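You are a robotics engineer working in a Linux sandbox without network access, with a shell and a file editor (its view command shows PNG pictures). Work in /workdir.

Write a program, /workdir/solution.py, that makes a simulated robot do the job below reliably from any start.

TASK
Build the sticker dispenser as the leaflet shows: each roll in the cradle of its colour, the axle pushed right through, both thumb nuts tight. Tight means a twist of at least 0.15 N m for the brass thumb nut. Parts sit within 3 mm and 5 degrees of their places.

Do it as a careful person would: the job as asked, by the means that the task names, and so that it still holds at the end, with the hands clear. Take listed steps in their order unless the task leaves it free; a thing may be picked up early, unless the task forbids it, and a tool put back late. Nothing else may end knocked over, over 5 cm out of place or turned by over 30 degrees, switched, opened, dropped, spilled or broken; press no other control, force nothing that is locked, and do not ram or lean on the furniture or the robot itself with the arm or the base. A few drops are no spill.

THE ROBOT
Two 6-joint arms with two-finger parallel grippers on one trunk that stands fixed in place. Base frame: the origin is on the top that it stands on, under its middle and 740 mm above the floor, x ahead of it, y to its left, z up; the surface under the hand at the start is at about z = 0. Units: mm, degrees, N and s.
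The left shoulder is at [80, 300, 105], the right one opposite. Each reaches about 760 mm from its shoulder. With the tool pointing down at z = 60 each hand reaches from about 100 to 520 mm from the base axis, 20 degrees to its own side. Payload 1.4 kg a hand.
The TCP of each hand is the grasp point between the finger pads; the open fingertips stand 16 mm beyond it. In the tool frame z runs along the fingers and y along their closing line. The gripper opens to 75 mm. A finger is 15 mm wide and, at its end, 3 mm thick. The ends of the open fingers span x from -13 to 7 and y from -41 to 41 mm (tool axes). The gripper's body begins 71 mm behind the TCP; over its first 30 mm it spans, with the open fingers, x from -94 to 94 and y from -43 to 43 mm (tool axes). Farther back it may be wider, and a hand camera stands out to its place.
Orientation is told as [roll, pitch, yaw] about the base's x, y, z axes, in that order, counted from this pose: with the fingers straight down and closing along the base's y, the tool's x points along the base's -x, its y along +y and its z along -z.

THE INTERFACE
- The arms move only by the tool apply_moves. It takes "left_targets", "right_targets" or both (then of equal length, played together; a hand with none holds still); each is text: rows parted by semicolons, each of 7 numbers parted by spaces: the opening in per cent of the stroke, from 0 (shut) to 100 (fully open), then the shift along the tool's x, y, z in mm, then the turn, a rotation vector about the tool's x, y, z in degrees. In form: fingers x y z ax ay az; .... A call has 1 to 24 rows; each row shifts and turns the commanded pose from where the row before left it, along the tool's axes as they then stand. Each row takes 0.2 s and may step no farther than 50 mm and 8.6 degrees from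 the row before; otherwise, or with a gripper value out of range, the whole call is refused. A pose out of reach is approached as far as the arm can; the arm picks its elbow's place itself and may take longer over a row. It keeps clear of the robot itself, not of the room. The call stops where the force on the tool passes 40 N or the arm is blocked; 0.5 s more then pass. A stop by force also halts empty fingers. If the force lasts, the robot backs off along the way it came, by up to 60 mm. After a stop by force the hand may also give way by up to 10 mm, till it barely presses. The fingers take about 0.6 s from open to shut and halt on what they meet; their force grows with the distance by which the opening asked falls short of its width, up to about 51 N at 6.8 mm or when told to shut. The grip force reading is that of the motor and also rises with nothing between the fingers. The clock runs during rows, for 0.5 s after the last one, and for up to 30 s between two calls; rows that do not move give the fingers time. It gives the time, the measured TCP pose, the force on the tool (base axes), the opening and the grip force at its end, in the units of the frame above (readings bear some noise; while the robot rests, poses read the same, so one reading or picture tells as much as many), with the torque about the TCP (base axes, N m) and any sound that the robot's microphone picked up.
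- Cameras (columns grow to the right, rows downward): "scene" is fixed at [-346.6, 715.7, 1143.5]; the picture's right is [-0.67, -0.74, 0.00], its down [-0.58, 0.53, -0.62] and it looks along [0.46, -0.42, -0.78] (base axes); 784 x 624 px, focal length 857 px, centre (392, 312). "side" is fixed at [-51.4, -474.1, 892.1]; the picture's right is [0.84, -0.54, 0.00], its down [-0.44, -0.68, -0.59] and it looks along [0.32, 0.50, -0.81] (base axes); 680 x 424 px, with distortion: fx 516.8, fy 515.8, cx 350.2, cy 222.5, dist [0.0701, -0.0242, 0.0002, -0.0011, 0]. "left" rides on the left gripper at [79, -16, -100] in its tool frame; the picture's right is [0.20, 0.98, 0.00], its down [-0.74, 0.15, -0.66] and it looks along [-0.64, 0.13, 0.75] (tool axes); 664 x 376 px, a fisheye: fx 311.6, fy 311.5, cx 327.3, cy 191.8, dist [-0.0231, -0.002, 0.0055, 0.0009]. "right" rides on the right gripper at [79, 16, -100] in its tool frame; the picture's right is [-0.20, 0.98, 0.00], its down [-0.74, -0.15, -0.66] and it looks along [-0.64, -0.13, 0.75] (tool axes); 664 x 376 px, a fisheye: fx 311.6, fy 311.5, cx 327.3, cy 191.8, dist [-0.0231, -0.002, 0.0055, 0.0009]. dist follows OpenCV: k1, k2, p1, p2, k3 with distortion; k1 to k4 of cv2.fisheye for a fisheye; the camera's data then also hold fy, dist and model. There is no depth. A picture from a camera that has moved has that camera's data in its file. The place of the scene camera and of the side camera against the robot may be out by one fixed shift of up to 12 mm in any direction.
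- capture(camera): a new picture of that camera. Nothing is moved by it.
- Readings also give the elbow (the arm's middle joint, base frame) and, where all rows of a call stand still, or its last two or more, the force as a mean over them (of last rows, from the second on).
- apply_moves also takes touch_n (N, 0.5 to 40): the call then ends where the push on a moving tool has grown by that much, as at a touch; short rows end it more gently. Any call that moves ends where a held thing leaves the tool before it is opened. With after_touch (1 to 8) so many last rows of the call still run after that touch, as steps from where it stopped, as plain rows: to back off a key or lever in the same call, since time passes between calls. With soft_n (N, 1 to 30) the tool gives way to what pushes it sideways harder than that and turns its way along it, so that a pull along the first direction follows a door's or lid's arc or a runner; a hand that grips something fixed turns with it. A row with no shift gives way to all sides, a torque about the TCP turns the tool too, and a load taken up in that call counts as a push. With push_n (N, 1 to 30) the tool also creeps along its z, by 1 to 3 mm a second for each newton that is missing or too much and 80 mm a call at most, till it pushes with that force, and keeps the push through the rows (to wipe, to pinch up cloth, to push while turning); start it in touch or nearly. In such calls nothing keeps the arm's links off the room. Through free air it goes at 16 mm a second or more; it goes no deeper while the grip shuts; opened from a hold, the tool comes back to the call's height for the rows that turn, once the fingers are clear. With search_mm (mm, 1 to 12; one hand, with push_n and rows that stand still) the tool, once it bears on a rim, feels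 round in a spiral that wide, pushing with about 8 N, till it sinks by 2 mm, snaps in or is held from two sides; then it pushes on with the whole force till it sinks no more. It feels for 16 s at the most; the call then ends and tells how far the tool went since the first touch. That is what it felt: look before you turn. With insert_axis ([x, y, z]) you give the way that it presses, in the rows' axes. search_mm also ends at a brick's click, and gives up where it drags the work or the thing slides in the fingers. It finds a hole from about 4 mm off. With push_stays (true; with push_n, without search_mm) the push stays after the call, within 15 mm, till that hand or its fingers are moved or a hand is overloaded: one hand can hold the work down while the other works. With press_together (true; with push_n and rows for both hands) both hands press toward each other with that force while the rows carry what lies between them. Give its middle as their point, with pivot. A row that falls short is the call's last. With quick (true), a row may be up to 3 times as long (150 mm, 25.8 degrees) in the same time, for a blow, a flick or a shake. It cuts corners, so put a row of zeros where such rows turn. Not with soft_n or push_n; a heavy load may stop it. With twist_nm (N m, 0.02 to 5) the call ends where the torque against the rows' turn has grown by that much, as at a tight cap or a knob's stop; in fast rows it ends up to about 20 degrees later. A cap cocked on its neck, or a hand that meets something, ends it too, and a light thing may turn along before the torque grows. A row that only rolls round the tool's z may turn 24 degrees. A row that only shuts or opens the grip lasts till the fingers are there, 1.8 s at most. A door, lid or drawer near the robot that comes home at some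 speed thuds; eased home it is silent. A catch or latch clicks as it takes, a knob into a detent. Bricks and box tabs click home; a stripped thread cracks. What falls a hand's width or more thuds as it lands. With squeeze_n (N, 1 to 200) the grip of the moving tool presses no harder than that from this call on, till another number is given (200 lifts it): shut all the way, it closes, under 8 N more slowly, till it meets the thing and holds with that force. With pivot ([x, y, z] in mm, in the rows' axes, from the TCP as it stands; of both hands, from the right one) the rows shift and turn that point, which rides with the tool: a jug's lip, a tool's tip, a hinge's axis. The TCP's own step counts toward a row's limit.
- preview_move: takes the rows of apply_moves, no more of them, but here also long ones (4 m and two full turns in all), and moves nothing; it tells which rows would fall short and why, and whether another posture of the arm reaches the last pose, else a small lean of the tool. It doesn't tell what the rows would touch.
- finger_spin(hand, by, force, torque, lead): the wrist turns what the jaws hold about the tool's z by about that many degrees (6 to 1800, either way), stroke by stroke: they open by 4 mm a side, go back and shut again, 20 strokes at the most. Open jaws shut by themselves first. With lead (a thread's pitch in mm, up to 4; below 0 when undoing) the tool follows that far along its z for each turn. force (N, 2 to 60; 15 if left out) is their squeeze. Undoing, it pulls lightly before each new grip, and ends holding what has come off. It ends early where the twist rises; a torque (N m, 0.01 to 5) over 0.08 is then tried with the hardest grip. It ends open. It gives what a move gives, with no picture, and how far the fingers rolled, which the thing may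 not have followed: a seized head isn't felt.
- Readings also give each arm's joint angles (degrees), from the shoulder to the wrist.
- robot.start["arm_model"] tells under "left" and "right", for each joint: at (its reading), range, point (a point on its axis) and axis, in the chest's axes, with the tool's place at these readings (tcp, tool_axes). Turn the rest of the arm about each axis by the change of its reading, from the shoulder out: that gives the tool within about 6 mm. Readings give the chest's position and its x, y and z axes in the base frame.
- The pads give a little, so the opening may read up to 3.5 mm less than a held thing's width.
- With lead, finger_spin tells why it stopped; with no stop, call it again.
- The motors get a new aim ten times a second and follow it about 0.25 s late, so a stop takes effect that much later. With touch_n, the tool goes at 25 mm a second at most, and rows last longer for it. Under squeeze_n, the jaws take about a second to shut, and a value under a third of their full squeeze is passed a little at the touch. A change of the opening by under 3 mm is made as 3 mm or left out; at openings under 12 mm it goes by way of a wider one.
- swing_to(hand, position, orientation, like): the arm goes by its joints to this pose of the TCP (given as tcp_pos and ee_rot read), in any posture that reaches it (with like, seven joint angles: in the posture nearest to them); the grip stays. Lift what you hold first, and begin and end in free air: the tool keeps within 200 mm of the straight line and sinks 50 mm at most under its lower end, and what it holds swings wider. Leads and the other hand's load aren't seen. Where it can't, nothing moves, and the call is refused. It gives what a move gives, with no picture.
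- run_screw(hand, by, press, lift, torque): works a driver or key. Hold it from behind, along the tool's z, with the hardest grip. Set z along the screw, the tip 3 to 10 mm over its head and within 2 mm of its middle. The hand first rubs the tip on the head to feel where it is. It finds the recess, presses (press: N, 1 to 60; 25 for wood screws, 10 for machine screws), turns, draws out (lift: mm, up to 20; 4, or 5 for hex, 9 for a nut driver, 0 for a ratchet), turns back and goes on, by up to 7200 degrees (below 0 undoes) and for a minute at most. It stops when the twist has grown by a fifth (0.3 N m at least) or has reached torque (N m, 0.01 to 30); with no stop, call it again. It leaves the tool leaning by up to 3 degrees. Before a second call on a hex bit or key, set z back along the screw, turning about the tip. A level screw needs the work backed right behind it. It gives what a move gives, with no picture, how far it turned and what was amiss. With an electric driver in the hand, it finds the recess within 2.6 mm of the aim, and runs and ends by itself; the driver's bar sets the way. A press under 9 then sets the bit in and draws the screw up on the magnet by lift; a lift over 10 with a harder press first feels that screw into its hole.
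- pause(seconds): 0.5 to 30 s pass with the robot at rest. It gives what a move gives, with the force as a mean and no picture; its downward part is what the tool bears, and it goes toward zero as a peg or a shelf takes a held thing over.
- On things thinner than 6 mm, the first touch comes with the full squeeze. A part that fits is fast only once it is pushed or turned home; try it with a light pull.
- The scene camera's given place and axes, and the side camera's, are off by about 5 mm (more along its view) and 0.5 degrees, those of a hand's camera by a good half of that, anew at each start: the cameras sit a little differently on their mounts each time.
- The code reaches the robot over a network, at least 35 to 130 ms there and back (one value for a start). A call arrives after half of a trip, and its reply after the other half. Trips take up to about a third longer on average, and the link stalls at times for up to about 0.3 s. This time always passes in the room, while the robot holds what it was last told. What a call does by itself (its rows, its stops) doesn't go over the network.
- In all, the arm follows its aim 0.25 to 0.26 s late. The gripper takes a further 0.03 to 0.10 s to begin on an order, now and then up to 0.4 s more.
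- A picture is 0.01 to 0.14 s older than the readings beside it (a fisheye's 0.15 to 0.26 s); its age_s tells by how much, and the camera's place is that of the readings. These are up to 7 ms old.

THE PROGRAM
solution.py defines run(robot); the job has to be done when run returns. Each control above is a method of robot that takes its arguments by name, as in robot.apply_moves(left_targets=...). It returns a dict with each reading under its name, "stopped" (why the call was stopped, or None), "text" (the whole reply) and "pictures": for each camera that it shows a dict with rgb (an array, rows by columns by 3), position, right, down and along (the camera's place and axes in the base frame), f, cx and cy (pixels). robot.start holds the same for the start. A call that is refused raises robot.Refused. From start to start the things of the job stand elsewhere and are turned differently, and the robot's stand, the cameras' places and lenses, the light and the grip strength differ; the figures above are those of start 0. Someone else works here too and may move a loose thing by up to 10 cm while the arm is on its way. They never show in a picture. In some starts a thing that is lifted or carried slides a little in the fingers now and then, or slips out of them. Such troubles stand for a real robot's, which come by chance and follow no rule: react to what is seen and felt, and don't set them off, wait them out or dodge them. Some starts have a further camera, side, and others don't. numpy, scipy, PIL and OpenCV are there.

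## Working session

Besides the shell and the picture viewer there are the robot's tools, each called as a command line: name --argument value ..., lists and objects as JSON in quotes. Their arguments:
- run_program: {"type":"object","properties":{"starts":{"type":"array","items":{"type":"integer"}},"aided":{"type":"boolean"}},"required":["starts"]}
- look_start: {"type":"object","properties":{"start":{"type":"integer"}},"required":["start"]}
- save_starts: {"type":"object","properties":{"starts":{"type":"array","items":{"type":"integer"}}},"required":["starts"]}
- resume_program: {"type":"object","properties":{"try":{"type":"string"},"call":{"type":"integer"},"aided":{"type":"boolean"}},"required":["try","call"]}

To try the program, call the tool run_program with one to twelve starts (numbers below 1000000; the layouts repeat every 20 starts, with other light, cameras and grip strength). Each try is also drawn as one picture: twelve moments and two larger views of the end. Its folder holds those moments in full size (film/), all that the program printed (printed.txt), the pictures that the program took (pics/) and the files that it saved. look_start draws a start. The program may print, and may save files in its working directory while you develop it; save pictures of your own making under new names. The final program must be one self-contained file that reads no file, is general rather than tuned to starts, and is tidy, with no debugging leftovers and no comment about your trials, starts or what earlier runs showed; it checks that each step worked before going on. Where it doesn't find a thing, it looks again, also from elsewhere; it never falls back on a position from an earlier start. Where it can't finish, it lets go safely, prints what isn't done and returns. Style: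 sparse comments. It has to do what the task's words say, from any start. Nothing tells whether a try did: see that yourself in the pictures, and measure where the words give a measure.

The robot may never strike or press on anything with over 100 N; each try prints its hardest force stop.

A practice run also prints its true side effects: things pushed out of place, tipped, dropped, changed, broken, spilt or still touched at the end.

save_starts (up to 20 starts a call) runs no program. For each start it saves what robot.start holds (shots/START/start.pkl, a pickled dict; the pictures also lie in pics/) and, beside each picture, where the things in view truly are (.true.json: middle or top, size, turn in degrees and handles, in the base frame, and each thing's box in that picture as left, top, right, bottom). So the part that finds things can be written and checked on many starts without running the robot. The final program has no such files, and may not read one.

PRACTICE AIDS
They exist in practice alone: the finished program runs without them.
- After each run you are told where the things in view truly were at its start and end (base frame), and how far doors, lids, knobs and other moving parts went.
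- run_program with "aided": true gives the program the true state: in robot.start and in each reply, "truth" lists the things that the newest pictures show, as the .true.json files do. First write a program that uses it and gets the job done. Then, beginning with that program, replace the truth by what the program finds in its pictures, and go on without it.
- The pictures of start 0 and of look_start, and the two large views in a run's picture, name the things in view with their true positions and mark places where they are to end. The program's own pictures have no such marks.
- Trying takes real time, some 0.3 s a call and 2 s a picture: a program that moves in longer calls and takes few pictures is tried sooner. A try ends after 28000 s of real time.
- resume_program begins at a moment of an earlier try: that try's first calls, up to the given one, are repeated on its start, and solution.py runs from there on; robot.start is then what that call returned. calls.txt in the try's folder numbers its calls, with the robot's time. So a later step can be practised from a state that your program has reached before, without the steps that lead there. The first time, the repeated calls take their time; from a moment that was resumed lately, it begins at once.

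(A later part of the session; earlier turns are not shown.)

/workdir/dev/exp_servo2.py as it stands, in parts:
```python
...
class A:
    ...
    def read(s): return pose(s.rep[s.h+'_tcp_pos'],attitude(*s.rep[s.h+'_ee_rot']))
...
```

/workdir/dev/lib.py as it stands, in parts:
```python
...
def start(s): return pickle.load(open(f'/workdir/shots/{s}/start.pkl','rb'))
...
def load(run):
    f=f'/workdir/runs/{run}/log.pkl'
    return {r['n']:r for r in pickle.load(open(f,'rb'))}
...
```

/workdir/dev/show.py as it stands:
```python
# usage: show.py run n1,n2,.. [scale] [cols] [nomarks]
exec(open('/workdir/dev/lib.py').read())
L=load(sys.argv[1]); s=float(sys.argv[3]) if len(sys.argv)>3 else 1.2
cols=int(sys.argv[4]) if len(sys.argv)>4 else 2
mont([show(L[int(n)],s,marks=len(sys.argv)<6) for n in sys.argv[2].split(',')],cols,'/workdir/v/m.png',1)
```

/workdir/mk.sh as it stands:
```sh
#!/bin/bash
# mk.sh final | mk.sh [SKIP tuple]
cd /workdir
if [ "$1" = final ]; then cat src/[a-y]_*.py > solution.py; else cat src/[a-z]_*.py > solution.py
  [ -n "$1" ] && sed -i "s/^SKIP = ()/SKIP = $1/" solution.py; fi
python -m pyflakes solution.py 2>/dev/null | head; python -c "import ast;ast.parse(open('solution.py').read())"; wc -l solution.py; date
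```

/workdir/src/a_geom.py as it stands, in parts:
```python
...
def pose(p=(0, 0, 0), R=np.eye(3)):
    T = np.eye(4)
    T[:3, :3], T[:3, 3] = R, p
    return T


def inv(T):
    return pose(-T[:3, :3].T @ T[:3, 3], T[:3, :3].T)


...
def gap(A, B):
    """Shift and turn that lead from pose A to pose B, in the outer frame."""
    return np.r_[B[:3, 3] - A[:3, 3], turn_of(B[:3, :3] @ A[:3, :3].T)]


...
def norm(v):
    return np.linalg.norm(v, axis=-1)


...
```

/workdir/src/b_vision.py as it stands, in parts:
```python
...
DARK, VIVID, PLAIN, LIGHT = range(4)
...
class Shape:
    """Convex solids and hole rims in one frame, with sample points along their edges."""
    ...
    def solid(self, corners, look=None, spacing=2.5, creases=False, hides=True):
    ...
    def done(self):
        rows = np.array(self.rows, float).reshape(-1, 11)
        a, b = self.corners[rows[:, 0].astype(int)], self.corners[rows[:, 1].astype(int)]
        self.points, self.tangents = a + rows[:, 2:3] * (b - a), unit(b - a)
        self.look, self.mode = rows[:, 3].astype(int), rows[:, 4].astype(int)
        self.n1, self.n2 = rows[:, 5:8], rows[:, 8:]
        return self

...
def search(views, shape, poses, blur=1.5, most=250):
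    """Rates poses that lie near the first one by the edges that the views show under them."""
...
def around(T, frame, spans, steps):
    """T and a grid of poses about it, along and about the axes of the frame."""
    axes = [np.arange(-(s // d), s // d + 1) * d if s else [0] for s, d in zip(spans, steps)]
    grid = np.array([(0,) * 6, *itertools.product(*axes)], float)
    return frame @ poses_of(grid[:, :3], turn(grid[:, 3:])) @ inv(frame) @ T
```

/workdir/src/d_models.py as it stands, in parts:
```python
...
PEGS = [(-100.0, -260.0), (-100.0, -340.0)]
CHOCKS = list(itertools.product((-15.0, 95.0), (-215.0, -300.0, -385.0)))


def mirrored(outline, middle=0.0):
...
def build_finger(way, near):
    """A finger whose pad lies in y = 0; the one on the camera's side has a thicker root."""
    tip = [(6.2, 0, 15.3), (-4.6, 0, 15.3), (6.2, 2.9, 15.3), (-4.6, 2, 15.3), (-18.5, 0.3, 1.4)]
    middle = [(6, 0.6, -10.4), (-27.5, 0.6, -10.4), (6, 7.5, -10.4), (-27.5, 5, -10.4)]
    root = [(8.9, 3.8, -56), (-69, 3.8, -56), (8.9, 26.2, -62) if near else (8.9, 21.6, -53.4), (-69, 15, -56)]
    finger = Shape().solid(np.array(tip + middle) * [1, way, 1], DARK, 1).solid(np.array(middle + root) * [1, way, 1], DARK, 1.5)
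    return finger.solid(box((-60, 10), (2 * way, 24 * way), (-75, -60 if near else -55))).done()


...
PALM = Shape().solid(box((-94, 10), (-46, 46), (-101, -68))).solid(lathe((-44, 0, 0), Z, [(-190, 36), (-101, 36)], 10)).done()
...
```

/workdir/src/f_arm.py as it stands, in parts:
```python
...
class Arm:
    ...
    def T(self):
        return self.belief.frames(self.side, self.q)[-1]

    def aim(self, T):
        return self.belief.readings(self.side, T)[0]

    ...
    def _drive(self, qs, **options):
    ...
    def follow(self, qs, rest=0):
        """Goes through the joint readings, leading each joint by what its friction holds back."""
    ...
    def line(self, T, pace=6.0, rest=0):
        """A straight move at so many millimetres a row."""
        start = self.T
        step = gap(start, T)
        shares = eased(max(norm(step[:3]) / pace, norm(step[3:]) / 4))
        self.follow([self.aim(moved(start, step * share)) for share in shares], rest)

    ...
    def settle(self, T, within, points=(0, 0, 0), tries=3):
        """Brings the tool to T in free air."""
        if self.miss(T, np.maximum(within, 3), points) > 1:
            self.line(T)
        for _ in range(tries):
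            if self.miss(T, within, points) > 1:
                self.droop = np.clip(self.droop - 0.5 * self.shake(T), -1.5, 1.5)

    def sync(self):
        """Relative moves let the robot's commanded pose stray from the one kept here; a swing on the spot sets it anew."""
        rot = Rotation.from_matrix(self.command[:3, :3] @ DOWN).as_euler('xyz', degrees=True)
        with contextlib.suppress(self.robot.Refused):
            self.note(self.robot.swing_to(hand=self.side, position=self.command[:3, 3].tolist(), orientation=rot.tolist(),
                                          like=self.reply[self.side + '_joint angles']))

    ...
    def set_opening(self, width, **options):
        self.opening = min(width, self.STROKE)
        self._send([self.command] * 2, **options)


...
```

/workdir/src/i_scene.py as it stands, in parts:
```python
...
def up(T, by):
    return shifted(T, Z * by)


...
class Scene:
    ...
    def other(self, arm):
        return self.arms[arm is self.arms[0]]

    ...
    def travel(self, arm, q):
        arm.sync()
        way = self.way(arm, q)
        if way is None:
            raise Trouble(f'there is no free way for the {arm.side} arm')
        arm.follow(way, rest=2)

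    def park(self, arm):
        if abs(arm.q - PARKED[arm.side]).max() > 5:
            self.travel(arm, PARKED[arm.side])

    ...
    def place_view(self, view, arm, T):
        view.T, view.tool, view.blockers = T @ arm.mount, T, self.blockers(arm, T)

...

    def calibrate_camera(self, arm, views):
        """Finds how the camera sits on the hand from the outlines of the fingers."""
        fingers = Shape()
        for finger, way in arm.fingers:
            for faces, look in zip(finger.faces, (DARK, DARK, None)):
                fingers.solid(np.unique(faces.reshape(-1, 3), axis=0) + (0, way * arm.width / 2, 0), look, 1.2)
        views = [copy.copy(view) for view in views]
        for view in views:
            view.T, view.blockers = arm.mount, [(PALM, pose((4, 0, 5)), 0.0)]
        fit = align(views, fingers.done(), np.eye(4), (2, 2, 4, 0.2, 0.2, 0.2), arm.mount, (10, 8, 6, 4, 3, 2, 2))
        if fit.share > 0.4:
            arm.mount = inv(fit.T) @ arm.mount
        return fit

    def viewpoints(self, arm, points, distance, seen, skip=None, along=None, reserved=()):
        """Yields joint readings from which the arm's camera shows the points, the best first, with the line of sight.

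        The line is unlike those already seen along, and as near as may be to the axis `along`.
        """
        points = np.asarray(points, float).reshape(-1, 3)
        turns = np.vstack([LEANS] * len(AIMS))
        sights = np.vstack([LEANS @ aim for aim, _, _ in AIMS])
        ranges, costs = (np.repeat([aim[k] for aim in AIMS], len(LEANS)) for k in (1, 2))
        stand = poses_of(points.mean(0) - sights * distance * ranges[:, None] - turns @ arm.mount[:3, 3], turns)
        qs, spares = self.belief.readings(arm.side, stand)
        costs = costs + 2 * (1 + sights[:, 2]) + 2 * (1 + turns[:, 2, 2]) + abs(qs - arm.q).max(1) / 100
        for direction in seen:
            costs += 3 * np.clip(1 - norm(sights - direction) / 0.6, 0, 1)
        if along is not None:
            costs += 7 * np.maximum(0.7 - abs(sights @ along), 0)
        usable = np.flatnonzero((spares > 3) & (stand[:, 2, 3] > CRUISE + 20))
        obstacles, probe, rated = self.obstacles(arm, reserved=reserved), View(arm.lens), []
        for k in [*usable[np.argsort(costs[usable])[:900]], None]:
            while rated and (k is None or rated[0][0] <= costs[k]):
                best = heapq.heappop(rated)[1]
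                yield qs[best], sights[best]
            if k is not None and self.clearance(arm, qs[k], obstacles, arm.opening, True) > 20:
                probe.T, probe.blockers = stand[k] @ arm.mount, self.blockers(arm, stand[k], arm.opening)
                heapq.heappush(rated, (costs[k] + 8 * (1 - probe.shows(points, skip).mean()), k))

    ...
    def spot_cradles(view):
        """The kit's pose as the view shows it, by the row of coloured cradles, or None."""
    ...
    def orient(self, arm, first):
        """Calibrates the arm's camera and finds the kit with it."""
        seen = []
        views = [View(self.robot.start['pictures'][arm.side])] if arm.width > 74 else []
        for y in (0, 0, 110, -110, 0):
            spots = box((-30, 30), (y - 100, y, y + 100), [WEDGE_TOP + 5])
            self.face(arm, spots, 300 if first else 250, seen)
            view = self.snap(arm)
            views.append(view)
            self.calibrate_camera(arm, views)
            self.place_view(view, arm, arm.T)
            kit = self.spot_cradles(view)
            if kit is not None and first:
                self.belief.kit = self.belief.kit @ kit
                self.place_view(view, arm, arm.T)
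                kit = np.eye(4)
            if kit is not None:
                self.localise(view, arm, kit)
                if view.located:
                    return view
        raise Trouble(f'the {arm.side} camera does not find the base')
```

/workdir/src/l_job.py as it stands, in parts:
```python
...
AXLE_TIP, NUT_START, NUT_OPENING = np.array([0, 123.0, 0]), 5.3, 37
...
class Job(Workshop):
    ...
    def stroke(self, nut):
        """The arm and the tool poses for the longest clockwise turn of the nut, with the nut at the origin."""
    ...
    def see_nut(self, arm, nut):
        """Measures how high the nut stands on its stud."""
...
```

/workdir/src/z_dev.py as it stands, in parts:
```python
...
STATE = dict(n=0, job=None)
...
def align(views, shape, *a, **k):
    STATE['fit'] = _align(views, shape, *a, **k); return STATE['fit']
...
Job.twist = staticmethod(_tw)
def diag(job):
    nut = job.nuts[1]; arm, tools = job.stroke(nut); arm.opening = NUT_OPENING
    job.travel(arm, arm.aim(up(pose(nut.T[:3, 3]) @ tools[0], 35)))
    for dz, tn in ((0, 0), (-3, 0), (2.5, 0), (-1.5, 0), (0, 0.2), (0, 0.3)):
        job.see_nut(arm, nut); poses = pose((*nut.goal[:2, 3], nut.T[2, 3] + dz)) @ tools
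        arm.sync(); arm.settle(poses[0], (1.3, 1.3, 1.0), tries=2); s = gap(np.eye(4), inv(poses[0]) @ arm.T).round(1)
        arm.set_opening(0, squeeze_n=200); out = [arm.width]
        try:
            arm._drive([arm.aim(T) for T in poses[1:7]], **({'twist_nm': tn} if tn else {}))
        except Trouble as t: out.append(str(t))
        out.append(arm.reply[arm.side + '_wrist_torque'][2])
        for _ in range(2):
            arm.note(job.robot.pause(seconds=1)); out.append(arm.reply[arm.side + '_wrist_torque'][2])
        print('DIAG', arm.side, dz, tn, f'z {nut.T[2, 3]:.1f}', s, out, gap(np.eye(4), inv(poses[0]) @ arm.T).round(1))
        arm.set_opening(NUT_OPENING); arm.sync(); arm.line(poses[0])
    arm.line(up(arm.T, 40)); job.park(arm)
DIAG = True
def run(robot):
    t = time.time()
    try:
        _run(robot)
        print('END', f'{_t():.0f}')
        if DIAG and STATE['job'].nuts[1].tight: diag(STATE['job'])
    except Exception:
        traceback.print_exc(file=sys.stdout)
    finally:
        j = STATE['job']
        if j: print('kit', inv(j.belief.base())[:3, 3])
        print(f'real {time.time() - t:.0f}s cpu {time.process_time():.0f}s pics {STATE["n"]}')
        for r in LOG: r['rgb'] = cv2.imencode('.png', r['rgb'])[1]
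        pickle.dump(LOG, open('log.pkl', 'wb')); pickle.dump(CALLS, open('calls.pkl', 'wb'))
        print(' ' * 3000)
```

```bash
cd /workdir; awk '/PLAN axle/{c++} c>=1' runs/016_start28/printed.txt | cut -c1-420 | head -24 | tail -16; echo; awk '/PLAN axle/{c++} c>=1' runs/016_start32/printed.txt | cut -c1-420 | grep -m2 REPLY;  grep -m1 -A3 "other arm" runs/016_start23/printed.txt | cut -c1-420
```

```text
[512] pic 95 left kit 0.87/244 [-1.68 -0.69  0.43 -0.07 -0.09 -0.14] 
  held axle 0.80/75 v1 at [  -7.1 -231.5   17.3    1.     0.     0.4] hold [112.2  -0.3 -19.8]
    REPLY None ['right hand out of reach, approached as far as the arm can: row 5 (row 5: the arm would meet the other arm; short by 10.0 mm and 3.0 degrees)']
  watch False
[516] pic 96 left kit 0.91/255 [ 0.05  0.14 -0.21 -0.01 -0.04  0.02] 
  held axle 0.83/78 v1 at [  -7.6 -231.4   17.8    1.4    0.     0.7] hold [112.1  -0.5 -20.9]
    REPLY None ['left hand out of reach, approached as far as the arm can: row 1 (row 1: the arm would meet the other arm; short by 11.0 mm and 2.0 degrees)']
Trying again: the left arm halted: out of reach.
    REPLY None ['left hand out of reach, approached as far as the arm can: row 1 (row 1: the arm would meet the other arm; short by 5.0 mm and 0.0 degrees)']
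Trying again: the left arm halted: out of reach.
    REPLY None ['left hand out of reach, approached as far as the arm can: row 1 (row 1: the arm would meet the other arm; short by 4.0 mm and 0.0 degrees)']
Trying again: the left arm halted: out of reach.
    REPLY None ['left hand out of reach, approached as far as the arm can: row 1 (row 1: the arm would meet the other arm; short by 5.0 mm and 0.0 degrees)']
Trying again: the left arm halted: out of reach.
    REPLY None ['left hand out of reach, approached as far as the arm can: row 1 (row 1: the arm would meet the other arm; short by 5.0 mm and 0.0 degrees)']
Trying again: the left arm halted: out of reach.

    REPLY None ['right hand out of reach, approached as far as the arm can: row 12 (row 12: the arm would meet the other arm; short by 15.0 mm and 4.0 degrees)']
    REPLY None ['left hand out of reach, approached as far as the arm can: row 1 (row 1: the arm would meet the other arm; short by 5.0 mm and 1.0 degrees)']
    REPLY None ['right hand out of reach, approached as far as the arm can: row 3 (row 3: the arm would meet the other arm; short by 19.0 mm and 4.0 degrees)', 'the right forearm leant on something, up to 9 N']
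Trying again: the right arm halted: out of reach.
    REPLY None ['right hand out of reach, approached as far as the arm can: row 3 (row 3: the arm would meet the other arm; short by 4.0 mm and 1.0 degrees)', 'the right forearm leant on something, up to 5 N']
Trying again: the right arm halted: out of reach.
```

```bash
cd /workdir; awk '/PLAN thumb nut 1/{c++} c>=1' runs/016_start22/printed.txt | grep -E "STROKE|Trying|PLAN|opening 0|REPLY" | sed 's/    opening 0 ->/w/' | cut -c1-130 | paste -sd' ' | sed 's/ STROKE/\nSTROKE/g; s/ Trying/\nTrying/g; s/ PLAN/\nPLAN/g;' | cut -c1-200
```

```text
PLAN thumb nut 1 right cost 0.1 via [-112.    0.   18.] w 22 z [-0.01  0.   -1.  ] [ 0.  0. -1.] 0.3s w 19.8 25.4
PLAN thumb nut 1 left cost 0.1 final w 22 z [-0.    0.01 -1.  ] [ 0.  0. -1.] 0.2s w 20.7 25.6 w 19.6 52.4
STROKE left z 54.6 n 25 torque 0.09 [ 0.4  0.5  0.9 -0.1  0.   0.2] w 19.6 53.2
STROKE left z 54.2 n 25 torque 0.1 [-0.   0.6  0.4 -0.   0.   0.1] w 19.6 52.2
STROKE left z 53.8 n 25 torque 0.11 [ 0.6  0.6  0.9 -0.2  0.  -0.2] w 19.6 53.2
STROKE left z 53.4 n 25 torque 0.03 [-0.2  0.6  1.1 -0.2 -0.  -0.1] w 19.3 52.8
STROKE left z 52.9 n 25 torque 0.14 [-0.2  1.6  0.4 -0.2  0.1 -0.1] w 19.6 52.9
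STROKE left z 52.5 n 25 torque 0.1 [-0.5 -0.3  0.4 -0.1  0.1 -0.2] w 19.3 53.1
STROKE left z 51.9 n 25 torque 0.08 [ 0.4  1.4  0.2 -0.4  0.2  0. ] w 19.6 53.4
STROKE left z 51.5 n 25 torque 0.06 [ 0.  -0.3  0.8 -0.1  0.  -0.1] w 19.6 53.3
STROKE left z 50.9 n 25 torque 0.06 [-0.7  0.2  0.6  0.  -0.  -0. ] w 19.6 52.5
STROKE left z 50.5 n 25 torque 0.04 [ 0.9  1.1  0.2 -0.3  0.3 -0.1] w 19.3 53.6
STROKE left z 50.0 n 25 torque 0.04 [ 0.5  1.3  0.7 -0.3  0.2  0. ] w 19.6 52.5
STROKE left z 49.6 n 25 torque 0.16 [ 0.1  0.2  0.4 -0.2  0.3  0. ] w 19.6 53.0
STROKE left z 49.0 n 7 torque 0.51 [ 0.9  0.4  0.8 -0.2  0.1 -0.1] w 20.7 53.2
STROKE left z 49.0 n 7 torque 0.53 [-0.7 -0.3  0.7 -0.1 -0.1  0.1]
PLAN thumb nut 2 right cost 0.1 final w 22 z [-0.01 -0.   -1.  ] [ 0.  0. -1.] 0.1s w 20.5 26.0 w 20.7 52.6
STROKE right z 54.8 n 25 torque 0.09 [-0.1  1.   0.4 -0.2  0.1 -0.2] w 20.7 53.0
STROKE right z 54.5 n 25 torque 0.11 [ 1.1  0.6  1.  -0.3  0.   0.1] w 20.2 53.4
STROKE right z 54.3 n 25 torque 0.12 [ 0.1  0.4 -1.  -0.1 -0.1  0.1] w 20.0 53.1
STROKE right z 54.0 n 25 torque 0.11 [ 0.3 -0.  -0.  -0.1 -0.   0.1] w 19.3 52.9
STROKE right z 53.7 n 25 torque 0.11 [ 0.4  0.5  0.3 -0.1  0.   0.1] w 19.3 52.8
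STROKE right z 53.3 n 25 torque 0.11 [ 0.2  0.5 -0.1  0.1 -0.1  0.1] w 19.3 53.0
STROKE right z 52.9 n 25 torque 0.09 [ 0.8 -0.3  0.2 -0.1 -0.   0.2] w 19.3 53.3
STROKE right z 52.3 n 25 torque 0.1 [ 0.1 -0.   0.6 -0.3  0.1  0.3] w 19.3 52.2
STROKE right z 51.9 n 25 torque 0.08 [ 0.3  0.2 -0.7 -0.  -0.  -0. ] w 19.3 53.3
STROKE right z 51.4 n 25 torque 0.1 [-0.5  0.2  0.2 -0.1  0.  -0.2] w 19.3 53.2
STROKE right z 51.0 n 25 torque 0.09 [ 0.4  0.3  0.1 -0.1 -0.   0.3] w 19.3 52.9
STROKE right z 50.8 n 25 torque 0.22 [ 0.2  0.7 -0.3 -0.2 -0.   0. ] w 19.6 53.3     REPLY stopped in row 6 (right hand): the held thing left the tool; the commanded pose is now the measured one ['sto
Trying again: the right arm halted: stopped in row 6 (right hand): the held thing left the tool; the commanded pose is now the mea w 20.5 53.0     REPLY stopped in row 9 (right hand): the held thing l
Trying again: the right arm halted: stopped in row 9 (right hand): the held thing left the tool; the commanded pose is now the mea w 20.7 53.2     REPLY stopped in row 7 (right hand): the held thing l
Trying again: the right arm halted: stopped in row 7 (right hand): the held thing left the tool; the commanded pose is now the mea w 20.7 52.8     REPLY None ["right hand out of reach, approached as f
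Trying again: the right arm halted: out of reach. w 20.7 53.4     REPLY stopped in row 13 (right hand): the held thing left the tool; the commanded pose is now the measured one ['stopped in ro
Trying again: the right arm halted: stopped in row 13 (right hand): the held thing left the tool; the commanded pose is now the me w 20.7 53.0     REPLY stopped in row 13 (right hand): the held thing 
Trying again: the right arm halted: stopped in row 13 (right hand): the held thing left the tool; the commanded pose is now the me w 20.7 53.2     REPLY stopped in row 14 (right hand): the held thing 
Trying again: the right arm halted: stopped in row 14 (right hand): the held thing left the tool; the commanded pose is now the me
```

```bash
cd /workdir; awk '/PLAN thumb nut 1/{c++} c>=1' runs/016_start26/printed.txt | grep -E "STROKE|Trying|PLAN|opening 0" | sed 's/    opening 0 ->/w/' | cut -c1-75 | paste -sd' ' | sed 's/ STROKE/\nS/g; s/ Trying/\nTrying/g; s/ PLAN/\nPLAN/g;' | awk '{ if ($1=="S") printf "%s z%s n%s t%s w%s; ", substr($2,1,1),$4,$6,$8,$(NF-1); else print "\n" $0}' | cut -c1-1500; grep -h -o "row [0-9]*: the arm can.*" runs/016_start2[26]/printed.txt | head -3
```

```text
PLAN thumb nut 1 right cost 2.7 final w 22 z [ 0.17  0.   -0.98] [ 0.04  0. w 20.9 22.6 w 20.9 56.4
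l z54.7 n25 t0.11 w20.9; l z54.3 n25 t0.08 w20.9; l z53.8 n25 t0.1 w20.5; l z53.4 n25 t0.08 w20.5; l z52.9 n25 t0.11 w20.5; l z52.5 n25 t0.05 w20.5; l z51.9 n25 t0.08 w20.2; l z51.4 n25 t0.06 w20.2; l z51.0 n25 t0.07 w19.4; l z50.5 n25 t0.1 w19.4; l z50.0 n25 t0.09 w19.4; l z49.5 n25 t0.06 w19.4; l z49.1 n7 t0.46 w19.8; l z49.1 n25 t0.11 w20.2; l z49.1 n25 t0.19 w20.2; l z49.1 n25 t0.21 w20.2; l z49.2 n25 t0.25 w20.2; l z49.2 n25 t0.23 w-0.2; 
Trying again: the thumb nut 1 is not tight yet. w 20.5 56.9
l z49.2 n25 t0.24 w20.5; l z49.4 n25 t0.22 w20.5; l z49.5 n25 t0.27 w20.5; l z49.6 n7 t0.37 w20.5; l z49.6 n7 t0.33 w0.1; 
PLAN thumb nut 2 right cost 0.2 final w 22 z [ 0.03 -0.01 -1.  ] [ 0.  0. - w 20.9 21.1 w 20.5 57.2
r z55.2 n25 t0.1 w20.2; r z54.4 n25 t0.05 w19.8; r z54.1 n25 t0.12 w19.4; r z53.6 n25 t0.09 w19.4; r z52.9 n25 t0.07 w19.4; r z52.5 n25 t0.07 w19.4; r z52.0 n25 t0.09 w19.4; r z51.6 n25 t0.04 w19.4; r z50.9 n25 t0.04 w19.4; r z50.8 n25 t0.05 w19.4; r z50.1 n25 t0.04 w19.4; r z49.7 n25 t0.09 w19.4; r z49.0 n7 t0.57 w19.8; r z48.9 n25 t0.08 w19.4; r z49.1 n25 t0.06 w19.8; r z49.1 n25 t0.01 w19.8; 
Trying again: the right arm halted: stopped in row 6 (right hand): the held w 19.8 57.0
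r z49.1 n25 t0.04 w19.8; r z49.0 n25 t0.07 w19.8; r z48.8 n25 t0.08 w20.2; r z48.8 n25 t0.09 w20.2; r z48.9 n25 t0.14 w20.2; r z48.8 n25 t0.17 w20.2; r z48.8 n25 t0.2 w20.2; r z48.7 n25 t0.17 w20.2; r z48.6 n25 t0.2 w-0.; 
Trying again: the thumb nut 2 is not tight yet. w 20.2 57.1
r z49.1 n25 t0.23 w20.2; r z48.8 n25 t0.3 w20.5; r z48.9 n25 t0.28 w20.5; r z49.1 n25 t0.25 w20.5; r z48.8 n7 t0.36 w0.1; 
Trying again: the thumb nut 2 is not on its stud. w 20.9 57.0

Trying again: the right arm halted: stopped in row 13 (right hand): the hel w 20.5 57.2
r z51.7 n25 t0.29 w20.5; r z52.2 n25 t0.34 w20.5; r z51.9 n25 t0.3 w20.5; r z51.2 n25 t0.33 w20.9; r z51.6 n25 t0.31 w20.9; r z50.9 n25 t0.31 w20.9; r z50.7 n25 t0.38 w20.9; r z51.2 n25 t0.37 w20.9; r z51.3 n25 t0.42 w21.2; r z51.8 n25 t0.17 w20.9; r z52.1 n25 t0.63 w20.5; 
Trying again: the right arm halted: stopped in row 24 (right hand): the hel w 20.9 56.4
r z52.8 n25 t0.28 w-0.2; 
Trying again: the thumb nut 2 is not on its stud. w 19.8 57.0

Trying again: the right arm halted: out of reach.
row 1: the arm can't take that pose from this posture; short by 0.0 mm and 3.0 degrees)"]
row 1: the arm can't take that pose from this posture; short by 0.0 mm and 3.0 degrees)"]
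```

```bash
cd /workdir; grep -h REPLY runs/01[3-6]*/printed.txt | sed 's/[0-9.]\+/N/g' | cut -c1-260 | sort | uniq -c | sort -rn | head -30; grep -n "STROKE right z 49.0 n 7 torque 0.57" -B12 -A22 runs/016_start26/printed.txt | cut -c1-160
```

```text
     98     REPLY None ['head pan, tilt: [-N, N]']
     17     REPLY None ['left hand out of reach, approached as far as the arm can: row N (row N: the arm would meet the other arm; short by N mm and N degrees)']
     12     REPLY stopped in row N (left hand): the held thing left the tool; the commanded pose is now the measured one ['stopped in row N (left hand): the held thing left the tool; the commanded pose is now the measured one']
     11     REPLY stopped in row N (right hand): the held thing left the tool; the commanded pose is now the measured one ['stopped in row N (right hand): the held thing left the tool; the commanded pose is now the measured one']
      7     REPLY the arm has no room for the strokes ['fingers rolled: N', 'strokes: N', 'stopped: the arm has no room for the strokes']
      4     REPLY None ['right hand out of reach, approached as far as the arm can: row N (row N: the arm would meet the other arm; short by N mm and N degrees)', 'the right forearm leant on something, up to N N']
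      4     REPLY None ['right hand out of reach, approached as far as the arm can: row N (row N: joint N at its end (N is at the shoulder); short by N mm and N degrees)']
      4     REPLY None ['fingers rolled: N', 'strokes: N']
      3     REPLY the grip shut on nothing ['fingers rolled: N', 'strokes: N', 'stopped: the grip shut on nothing']
      3     REPLY the arm has no room for the strokes ['head pan, tilt: [-N, N]', 'fingers rolled: N', 'strokes: N', 'stopped: the arm has no room for the strokes']
      2     REPLY the jaws are shut, and hold nothing ['head pan, tilt: [-N, N]', 'fingers rolled: N', 'strokes: N', 'stopped: the jaws are shut, and hold nothing']
      2     REPLY the jaws are shut, and hold nothing ['fingers rolled: N', 'strokes: N', 'stopped: the jaws are shut, and hold nothing']
      2     REPLY the grip shut on nothing ['head pan, tilt: [-N, N]', 'fingers rolled: N', 'strokes: N', 'stopped: the grip shut on nothing']
      2     REPLY None ['right hand out of reach, approached as far as the arm can: row N (row N: the arm would meet the other arm; short by N mm and N degrees)']
      2     REPLY None ["right hand out of reach, approached as far as the arm can: row N (row N: the arm would meet the robot's body; short by N mm and N degrees)"]
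      2     REPLY None ["right hand out of reach, approached as far as the arm can: row N (row N: the arm can't take that pose from this posture; short by N mm and N degrees)"]
      2     REPLY None ["left hand out of reach, approached as far as the arm can: row N (row N: the arm can't take that pose from this posture; short by N mm and N degrees)"]
      1     REPLY stopped in row N (right hand): the force on the tool passed its limit at N N (the readings are from after the stop); the commanded pose is now the measured one ['the right forearm leant on something, up to N N', 'stopped in row N (right hand): the fo
      1     REPLY stopped in row N (right hand): the arm was blocked (forearm on the other arm); the commanded pose is now the measured one ['right hand out of reach, approached as far as the arm can: row N (row N: the arm would meet the other arm; short by N mm and N
      1     REPLY stopped (left hand): the held thing left the tool; the commanded pose is now the measured one ['stopped (left hand): the held thing left the tool; the commanded pose is now the measured one']
      1     REPLY None ['head pan, tilt: [-N, N]', 'fingers rolled: N', 'strokes: N']
641-STROKE right z 50.8 n 25 torque 0.05 [ 0.8 -0.   0.7 -0.1  0.3 -0.1]
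642-[1304] pic 169 right kit 0.61/257 [ 0.3   0.14 -0.05  0.01 -0.03  0.06] 
643-    opening 0 -> 19.4 56.8
644-    opening 37 -> 36.4 0.1
645-STROKE right z 50.1 n 25 torque 0.04 [ 1.1  0.5  0.5 -0.3  0.2  0. ]
646-[1322] pic 170 right kit 0.60/252 [ 0.28 -0.09 -0.24 -0.03  0.01  0.04] 
647-    opening 0 -> 19.4 56.9
648-    opening 37 -> 36.4 0.0
649-STROKE right z 49.7 n 25 torque 0.09 [ 0.5  0.7  0.4 -0.1  0.3  0. ]
650-[1341] pic 171 right kit 0.57/241 [ 0.46  0.08 -0.09 -0.01 -0.05  0.04] 
651-    opening 0 -> 19.4 56.8
652-    opening 37 -> 36.4 0.1
653:STROKE right z 49.0 n 7 torque 0.57 [ 0.9  0.9  0.5 -0.2  0.1 -0.1]
654-[1350] pic 172 right kit 0.60/249 [ 0.14 -0.23 -0.14 -0.05  0.01  0.04] 
655-    shake [-0.9 -0.1 -1.6 -0.   0.1  0. ] -> [-0.9 -0.4 -0.5 -0.1  0.2  0. ]
656-    opening 0 -> 19.8 56.6
657-    opening 37 -> 36.4 0.1
658-STROKE right z 48.9 n 25 torque 0.08 [ 0.3  1.   0.5 -0.2  0.1 -0. ]
659-[1371] pic 173 right kit 0.57/238 [ 0.67 -0.02 -0.14 -0.01 -0.06  0.08] 
660-    shake [-1.3 -0.3 -1.3 -0.   0.3 -0.1] -> [-0.4  0.2 -1.  -0.2  0.   0.2]
661-    opening 0 -> 19.4 56.9
662-    opening 37 -> 36.7 0.0
663-STROKE right z 49.1 n 25 torque 0.06 [-0.2  0.4  1.  -0.1  0.2 -0.2]
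664-[1393] pic 174 right kit 0.58/240 [ 0.37 -0.07 -0.38 -0.05  0.01  0.12] 
665-    shake [-1.3  0.3 -0.7 -0.   0.3 -0. ] -> [-0.5  0.2 -1.1 -0.   0.2  0.1]
666-    opening 0 -> 19.8 56.2
667-    opening 37 -> 36.7 0.1
668-STROKE right z 49.1 n 25 torque 0.01 [-0.3  0.5  1.1 -0.2 -0.  -0.1]
669-  LOOSEN ('right', 0.016)
670-  LOOSEN ('right', 0.064)
671-[1414] pic 175 right kit 0.56/235 [ 1.06 -0.33 -0.16  0.03  0.1   0.26] 
672-    opening 0 -> 19.8 56.5
673-    REPLY stopped in row 6 (right hand): the held thing left the tool; the commanded pose is now the measured one ['stopped in row 6 (right hand): the held 
674-Trying again: the right arm halted: stopped in row 6 (right hand): the held thing left the tool; the commanded pose is now the measured one.
675-    opening 14.0 -> 14.0 0.0
```

```bash
cd /workdir; python - <<'E'
import json,glob,collections
c=collections.Counter(); ex={}; mx=0
for f in glob.glob('shots/*/pics/*.true.json'):
    d=json.load(open(f)); d=d if isinstance(d,list) else d['things']
    mx=max(mx,len(d))
    for t in d: c[t['name']]+=1; ex[t['name']]=t
    n=[t for t in d if 'nut' in t['name']]
    if len(n)>1: print(f,n)
print(c,mx); print(ex['brass thumb nut'])
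import pickle
print(pickle.load(open('shots/22/start.pkl','rb')).keys())
E
python dev/show.py 016_start26 171,172,175,190 1.1 2
```

```text
Counter({'divider plate': 896, 'purple sticker roll': 128, 'yellow sticker roll': 128, 'green sticker roll': 128, 'blue sticker roll': 128, 'red sticker roll': 128, 'orange sticker roll': 128, 'steel axle': 128, 'peel bar': 128, 'brass thumb nut': 128}) 16
{'name': 'brass thumb nut', 'centre': [230.0, -80.0, 18.0], 'size': [22.0, 22.0, 12.0], 'yaw': -90.0, 'tilt': 0, 'foot_top_z': [12.0, 24.0]}
dict_keys(['stopped', 'text', 'time_s', 'left_tcp_pos', 'left_ee_rot', 'left_contact_force', 'left_wrist_torque', 'left_width', 'left_grasp_force', 'left_joint angles', 'left_elbow', 'right_tcp_pos', 'right_ee_rot', 'right_contact_force', 'right_wrist_torque', 'right_width', 'right_grasp_force', 'right_joint angles', 'right_elbow', 'chest position', 'chest axes', 'pictures', 'arm_model'])
```

View /workdir/v/m.png

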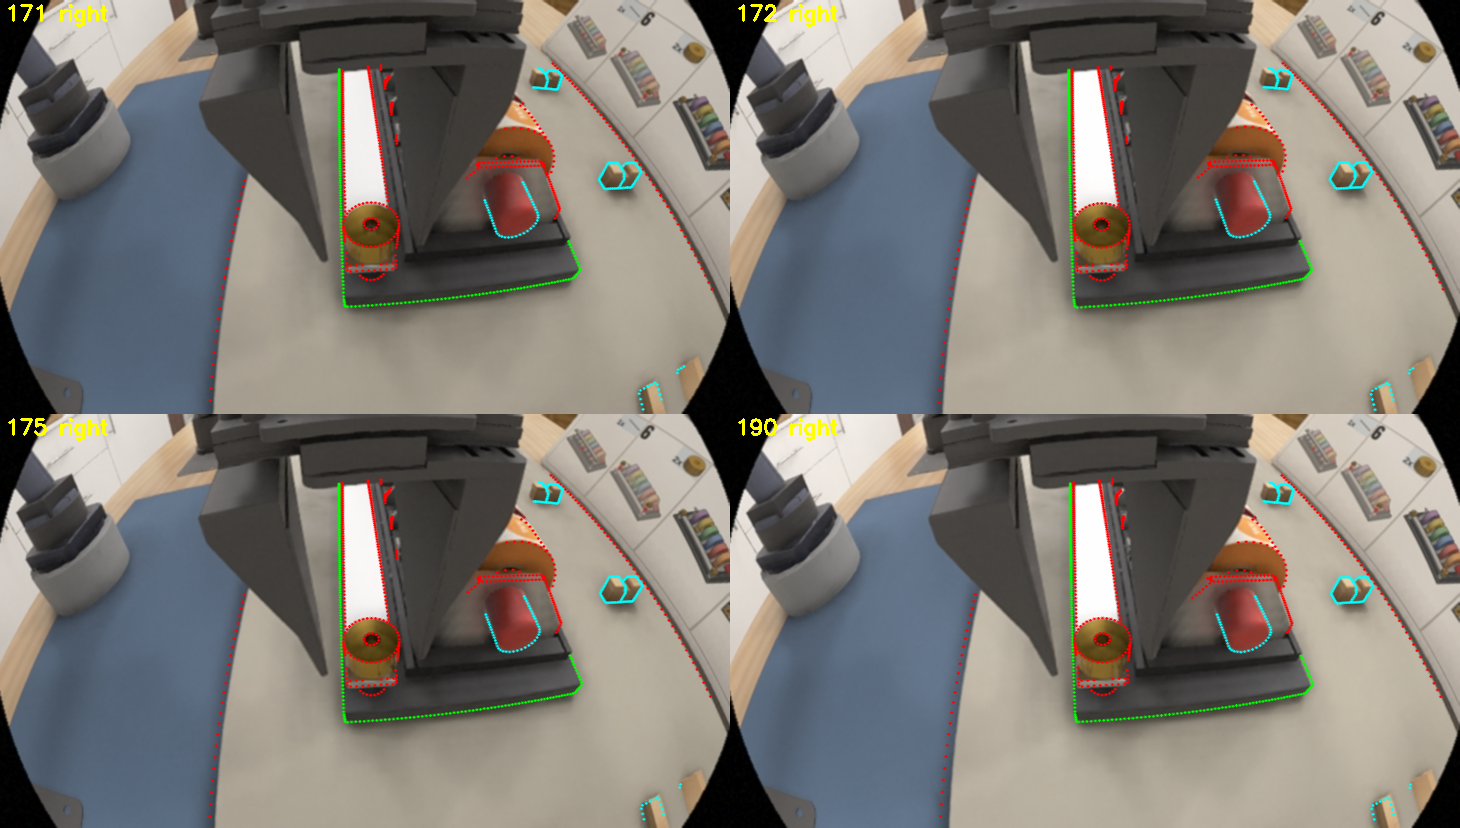

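```bash
cd /workdir; python - <<'E'
import re
p='src/i_scene.py'; s=open(p).read()
a=s.index('    def calibrate_camera'); b=s.index('    def viewpoints')
s=s[:a]+'''    def calibrate_camera(self, arm, views):
        """Finds how the camera sits on the hand from the outlines of the fingers."""
        fingers = Shape()
        for finger, way in arm.fingers:
            for faces, look in zip(finger.faces, (DARK, DARK, None)):
                fingers.solid(np.unique(faces.reshape(-1, 3), axis=0) + (0, way * arm.width / 2, 0), look, 1.2)
        fingers.rows = [row for row in fingers.rows if (fingers.corners[list(row[:2]), 2] != KNUCKLE).any()]
        views = [copy.copy(view) for view in views]
        for view in views:
            view.T, view.blockers = arm.mount, [(PALM, pose((4, 0, 5)), 0.0)]
        poses = around(np.eye(4), np.eye(4), (12, 12, 12, 0, 0, 0), (2, 1, 2, 1, 1, 1))
        start = poses[search(views, fingers.done(), poses, 2.5, 150).argmax()]
        fit = align(views, fingers, np.eye(4), (3, 3, 3, 0.25, 0.25, 0.25), arm.mount, (6, 4, 3, 2, 2), start)
        if fit.share > 0.55:
            arm.mount = inv(fit.T) @ arm.mount
        return fit

'''+s[b:]
s=s.replace('''            self.calibrate_camera(arm, views)
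            self.place_view(view, arm, arm.T)
            kit = self.spot_cradles(view)
''','''            if self.calibrate_camera(arm, views).share <= 0.55:
                continue
            self.place_view(view, arm, arm.T)
            kit = self.spot_cradles(view)
''')
open(p,'w').write(s)
p='src/d_models.py'; s=open(p).read()
s=s.replace("(6, 0.6, -10.4), (-27.5, 0.6, -10.4), (6, 7.5, -10.4), (-27.5, 5, -10.4)","(6, 0.6, KNUCKLE), (-27.5, 0.6, KNUCKLE), (6, 7.5, KNUCKLE), (-27.5, 5, KNUCKLE)")
s=s.replace("CHOCKS = list(itertools.product((-15.0, 95.0), (-215.0, -300.0, -385.0)))\n","CHOCKS = list(itertools.product((-15.0, 95.0), (-215.0, -300.0, -385.0)))\nKNUCKLE = -10.4\n")
open(p,'w').write(s)
p='src/z_dev.py'; s=open(p).read()
a=s.index('def diag(job)'); b=s.index('def run(robot):')
s=s[:a]+'''def _nut_truth(r):
    t = [t for t in r.get('truth') or [] if 'nut' in t['name']]
    return f"{t[0]['centre']} yaw {t[0]['yaw']} tilt {t[0]['tilt']}" if t else ''
def _exp(self, nut):
    arm, tools = self.stroke(nut); self.park(self.other(arm)); arm.opening = NUT_OPENING
    self.travel(arm, arm.aim(up(pose(nut.T[:3, 3]) @ tools[0], 35)))
    stops = 0
    def tell(tag, poses):
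        g = gap(np.eye(4), inv(poses[0]) @ arm.T)
        print(tag, arm.side, f'z {nut.T[2, 3]:.1f} turned {norm(g[3:]):.0f} at', (arm.T @ pose(-1.5 * X))[:3, 3].round(1) - nut.goal[:3, 3], 'tq', arm.reply[arm.side + '_wrist_torque'][2], 'F', arm.reply[arm.side + '_contact_force'], 'w', arm.width, _nut_truth(arm.reply), '|', _nut_truth(self.robot.capture(camera=arm.side)))
    for k in range(24):
        self.see_nut(arm, nut)
        poses = pose((*nut.goal[:2, 3], nut.T[2, 3])) @ tools
        arm.sync(); arm.settle(poses[0], (1.3, 1.3, 1.2), tries=1)
        arm.set_opening(0, squeeze_n=200)
        if stops < 3:
            try:
                arm._drive([arm.aim(T) for T in poses[1:]], twist_nm=(0.15, 0.2, 0.25)[stops])
            except Trouble as t:
                stops += 1; print('  halt', t)
            tell('EXP', poses)
        else:
            stops += 1
            for e in range(2, 13, 2):
                try: arm.follow([arm.aim(T) for T in poses[e - 1:e + 1]], rest=1)
                except Trouble as t: print('  halt', t); break
                finally: tell('  STEP', poses)
        arm.set_opening(NUT_OPENING)
        if stops > 4: break
        j = int(np.argmin([norm(gap(T, arm.T)[3:]) for T in poses])); arm.sync()
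        arm.follow([arm.aim(T) for T in poses[j::-1]], rest=1)
    nut.tight = True
    arm.line(up(arm.T, 40)); self.see_nut(arm, nut)
Job.tighten = _exp
'''+s[b:]
s=s.replace("        if DIAG and STATE['job'].nuts[1].tight: diag(STATE['job'])\n","")
open(p,'w').write(s)
E
./mk.sh "('plate','roll','axle')"
```

```text
2002 solution.py
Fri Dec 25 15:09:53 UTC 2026
```

run_program --starts '[26,22,21]' --aided true

```text
start 26: the program ran to its end; ended at 767 s after 458 calls; force stops 0; side effects: none; picture: runs/018_start26/film.png
truly, at the start (base frame, mm): divider plate middle [390.0, 390.0, 36.0], turned 0.0 degrees; divider plate middle [390.0, 351.0, 36.0], turned 0.0 degrees; divider plate middle [390.0, 312.0, 36.0], turned 0.0 degrees; divider plate middle [390.0, 273.0, 36.0], turned 0.0 degrees; divider plate middle [390.0, 234.0, 36.0], turned 0.0 degrees; divider plate middle [390.0, 195.0, 36.0], turned 0.0 degrees; divider plate middle [390.0, 156.0, 36.0], turned 0.0 degrees; purple sticker roll middle [461.0, -348.0, 40.0], turned 33.0 degrees; yellow sticker roll middle [315.0, -235.0, 40.0], turned -90.0 degrees; green sticker roll middle [437.0, -435.0, 40.0], turned -146.0 degrees; blue sticker roll middle [481.0, -231.0, 40.0], turned 104.0 degrees; red sticker roll middle [311.0, -435.0, 40.0], turned -138.0 degrees; orange sticker roll middle [296.0, -365.0, 40.0], turned 80.0 degrees; steel axle middle [460.0, -20.0, 28.0], turned -90.0 degrees; peel bar middle [250.0, 275.0, 27.0], turned -90.0 degrees; brass thumb nut middle [246.0, -281.0, 18.0], turned 36.0 degrees
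truly, at the end (base frame, mm): divider plate middle [390.0, 390.0, 36.0], turned 0.0 degrees; divider plate middle [390.0, 351.0, 36.0], turned 0.0 degrees; divider plate middle [390.0, 312.0, 36.0], turned 0.0 degrees; divider plate middle [390.0, 273.0, 36.0], turned 0.0 degrees; divider plate middle [390.0, 234.0, 36.0], turned 0.0 degrees; divider plate middle [390.0, 195.0, 36.0], turned 0.0 degrees; divider plate middle [390.0, 156.0, 36.0], turned 0.0 degrees; purple sticker roll middle [461.0, -348.0, 40.0], turned 33.0 degrees; yellow sticker roll middle [315.0, -235.0, 40.0], turned -90.0 degrees; green sticker roll middle [437.0, -435.0, 40.0], turned -146.0 degrees; blue sticker roll middle [481.0, -231.0, 40.0], turned 104.0 degrees; red sticker roll middle [311.0, -435.0, 40.0], turned -138.0 degrees; orange sticker roll middle [296.0, -365.0, 40.0], turned 80.0 degrees; steel axle middle [460.0, -20.0, 28.0], turned -90.0 degrees; peel bar middle [268.0, -19.0, 40.0], turned -90.0 degrees; brass thumb nut middle [269.0, 95.0, 49.0], turned -44.0 degrees

start 22: the program ran to its end; ended at 817 s after 512 calls; force stops 0; side effects: none; picture: runs/018_start22/film.png
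truly, at the start (base frame, mm): divider plate middle [390.0, 440.0, 36.0], turned 0.0 degrees; divider plate middle [390.0, 401.0, 36.0], turned 0.0 degrees; divider plate middle [390.0, 362.0, 36.0], turned 0.0 degrees; divider plate middle [390.0, 323.0, 36.0], turned 0.0 degrees; divider plate middle [390.0, 284.0, 36.0], turned 0.0 degrees; divider plate middle [390.0, 245.0, 36.0], turned 0.0 degrees; divider plate middle [390.0, 206.0, 36.0], turned 0.0 degrees; purple sticker roll middle [412.0, -309.0, 40.0], turned 112.0 degrees; yellow sticker roll middle [332.0, -156.0, 40.0], turned -176.0 degrees; green sticker roll middle [425.0, -355.0, 40.0], turned -90.0 degrees; blue sticker roll middle [380.0, -171.0, 40.0], turned 178.0 degrees; red sticker roll middle [352.0, -401.0, 40.0], turned 64.0 degrees; orange sticker roll middle [347.0, -295.0, 40.0], turned -25.0 degrees; steel axle middle [460.0, 30.0, 28.0], turned -90.0 degrees; peel bar middle [250.0, 325.0, 27.0], turned -90.0 degrees; brass thumb nut middle [230.0, -230.0, 18.0], turned -90.0 degrees
truly, at the end (base frame, mm): divider plate middle [390.0, 440.0, 36.0], turned 0.0 degrees; divider plate middle [390.0, 401.0, 36.0], turned 0.0 degrees; divider plate middle [390.0, 362.0, 36.0], turned 0.0 degrees; divider plate middle [390.0, 323.0, 36.0], turned 0.0 degrees; divider plate middle [390.0, 284.0, 36.0], turned 0.0 degrees; divider plate middle [390.0, 245.0, 36.0], turned 0.0 degrees; divider plate middle [390.0, 206.0, 36.0], turned 0.0 degrees; purple sticker roll middle [412.0, -309.0, 40.0], turned 112.0 degrees; yellow sticker roll middle [332.0, -155.0, 40.0], turned -176.0 degrees; green sticker roll middle [425.0, -355.0, 40.0], turned -90.0 degrees; blue sticker roll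 middle [380.0, -171.0, 40.0], turned 178.0 degrees; red sticker roll middle [352.0, -402.0, 40.0], turned 64.0 degrees; orange sticker roll middle [347.0, -296.0, 40.0], turned -23.0 degrees; steel axle middle [460.0, 30.0, 28.0], turned -90.0 degrees; peel bar middle [267.0, 31.0, 40.0], turned 90.0 degrees; brass thumb nut middle [267.0, -83.0, 49.0], turned -65.0 degrees

start 21: the program ran to its end; ended at 902 s after 510 calls; force stops 0; side effects: none; picture: runs/018_start21/film.png
truly, at the start (base frame, mm): divider plate middle [390.0, 490.0, 36.0], turned 0.0 degrees; divider plate middle [390.0, 451.0, 36.0], turned 0.0 degrees; divider plate middle [390.0, 412.0, 36.0], turned 0.0 degrees; divider plate middle [390.0, 373.0, 36.0], turned 0.0 degrees; divider plate middle [390.0, 334.0, 36.0], turned 0.0 degrees; divider plate middle [390.0, 295.0, 36.0], turned 0.0 degrees; divider plate middle [390.0, 256.0, 36.0], turned 0.0 degrees; purple sticker roll middle [482.0, -213.0, 40.0], turned -4.0 degrees; yellow sticker roll middle [315.0, -135.0, 40.0], turned -90.0 degrees; green sticker roll middle [474.0, -317.0, 40.0], turned -177.0 degrees; blue sticker roll middle [366.0, -76.0, 40.0], turned 85.0 degrees; red sticker roll middle [315.0, -305.0, 40.0], turned -90.0 degrees; orange sticker roll middle [322.0, -250.0, 40.0], turned -122.0 degrees; steel axle middle [460.0, 80.0, 28.0], turned -90.0 degrees; peel bar middle [250.0, 375.0, 27.0], turned -90.0 degrees; brass thumb nut middle [230.0, -180.0, 18.0], turned -90.0 degrees
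truly, at the end (base frame, mm): divider plate middle [390.0, 490.0, 36.0], turned 0.0 degrees; divider plate middle [390.0, 451.0, 36.0], turned 0.0 degrees; divider plate middle [390.0, 412.0, 36.0], turned 0.0 degrees; divider plate middle [390.0, 373.0, 36.0], turned 0.0 degrees; divider plate middle [390.0, 334.0, 36.0], turned 0.0 degrees; divider plate middle [390.0, 295.0, 36.0], turned 0.0 degrees; divider plate middle [390.0, 256.0, 36.0], turned 0.0 degrees; purple sticker roll middle [482.0, -213.0, 40.0], turned -4.0 degrees; yellow sticker roll middle [315.0, -135.0, 40.0], turned -90.0 degrees; green sticker roll middle [474.0, -317.0, 40.0], turned -177.0 degrees; blue sticker roll middle [366.0, -76.0, 40.0], turned 85.0 degrees; red sticker roll middle [315.0, -305.0, 40.0], turned -90.0 degrees; orange sticker roll middle [322.0, -250.0, 40.0], turned -122.0 degrees; steel axle middle [460.0, 80.0, 28.0], turned -90.0 degrees; peel bar middle [267.0, 81.0, 40.0], turned 90.0 degrees; brass thumb nut middle [268.0, -33.0, 49.0], turned -48.0 degrees
```

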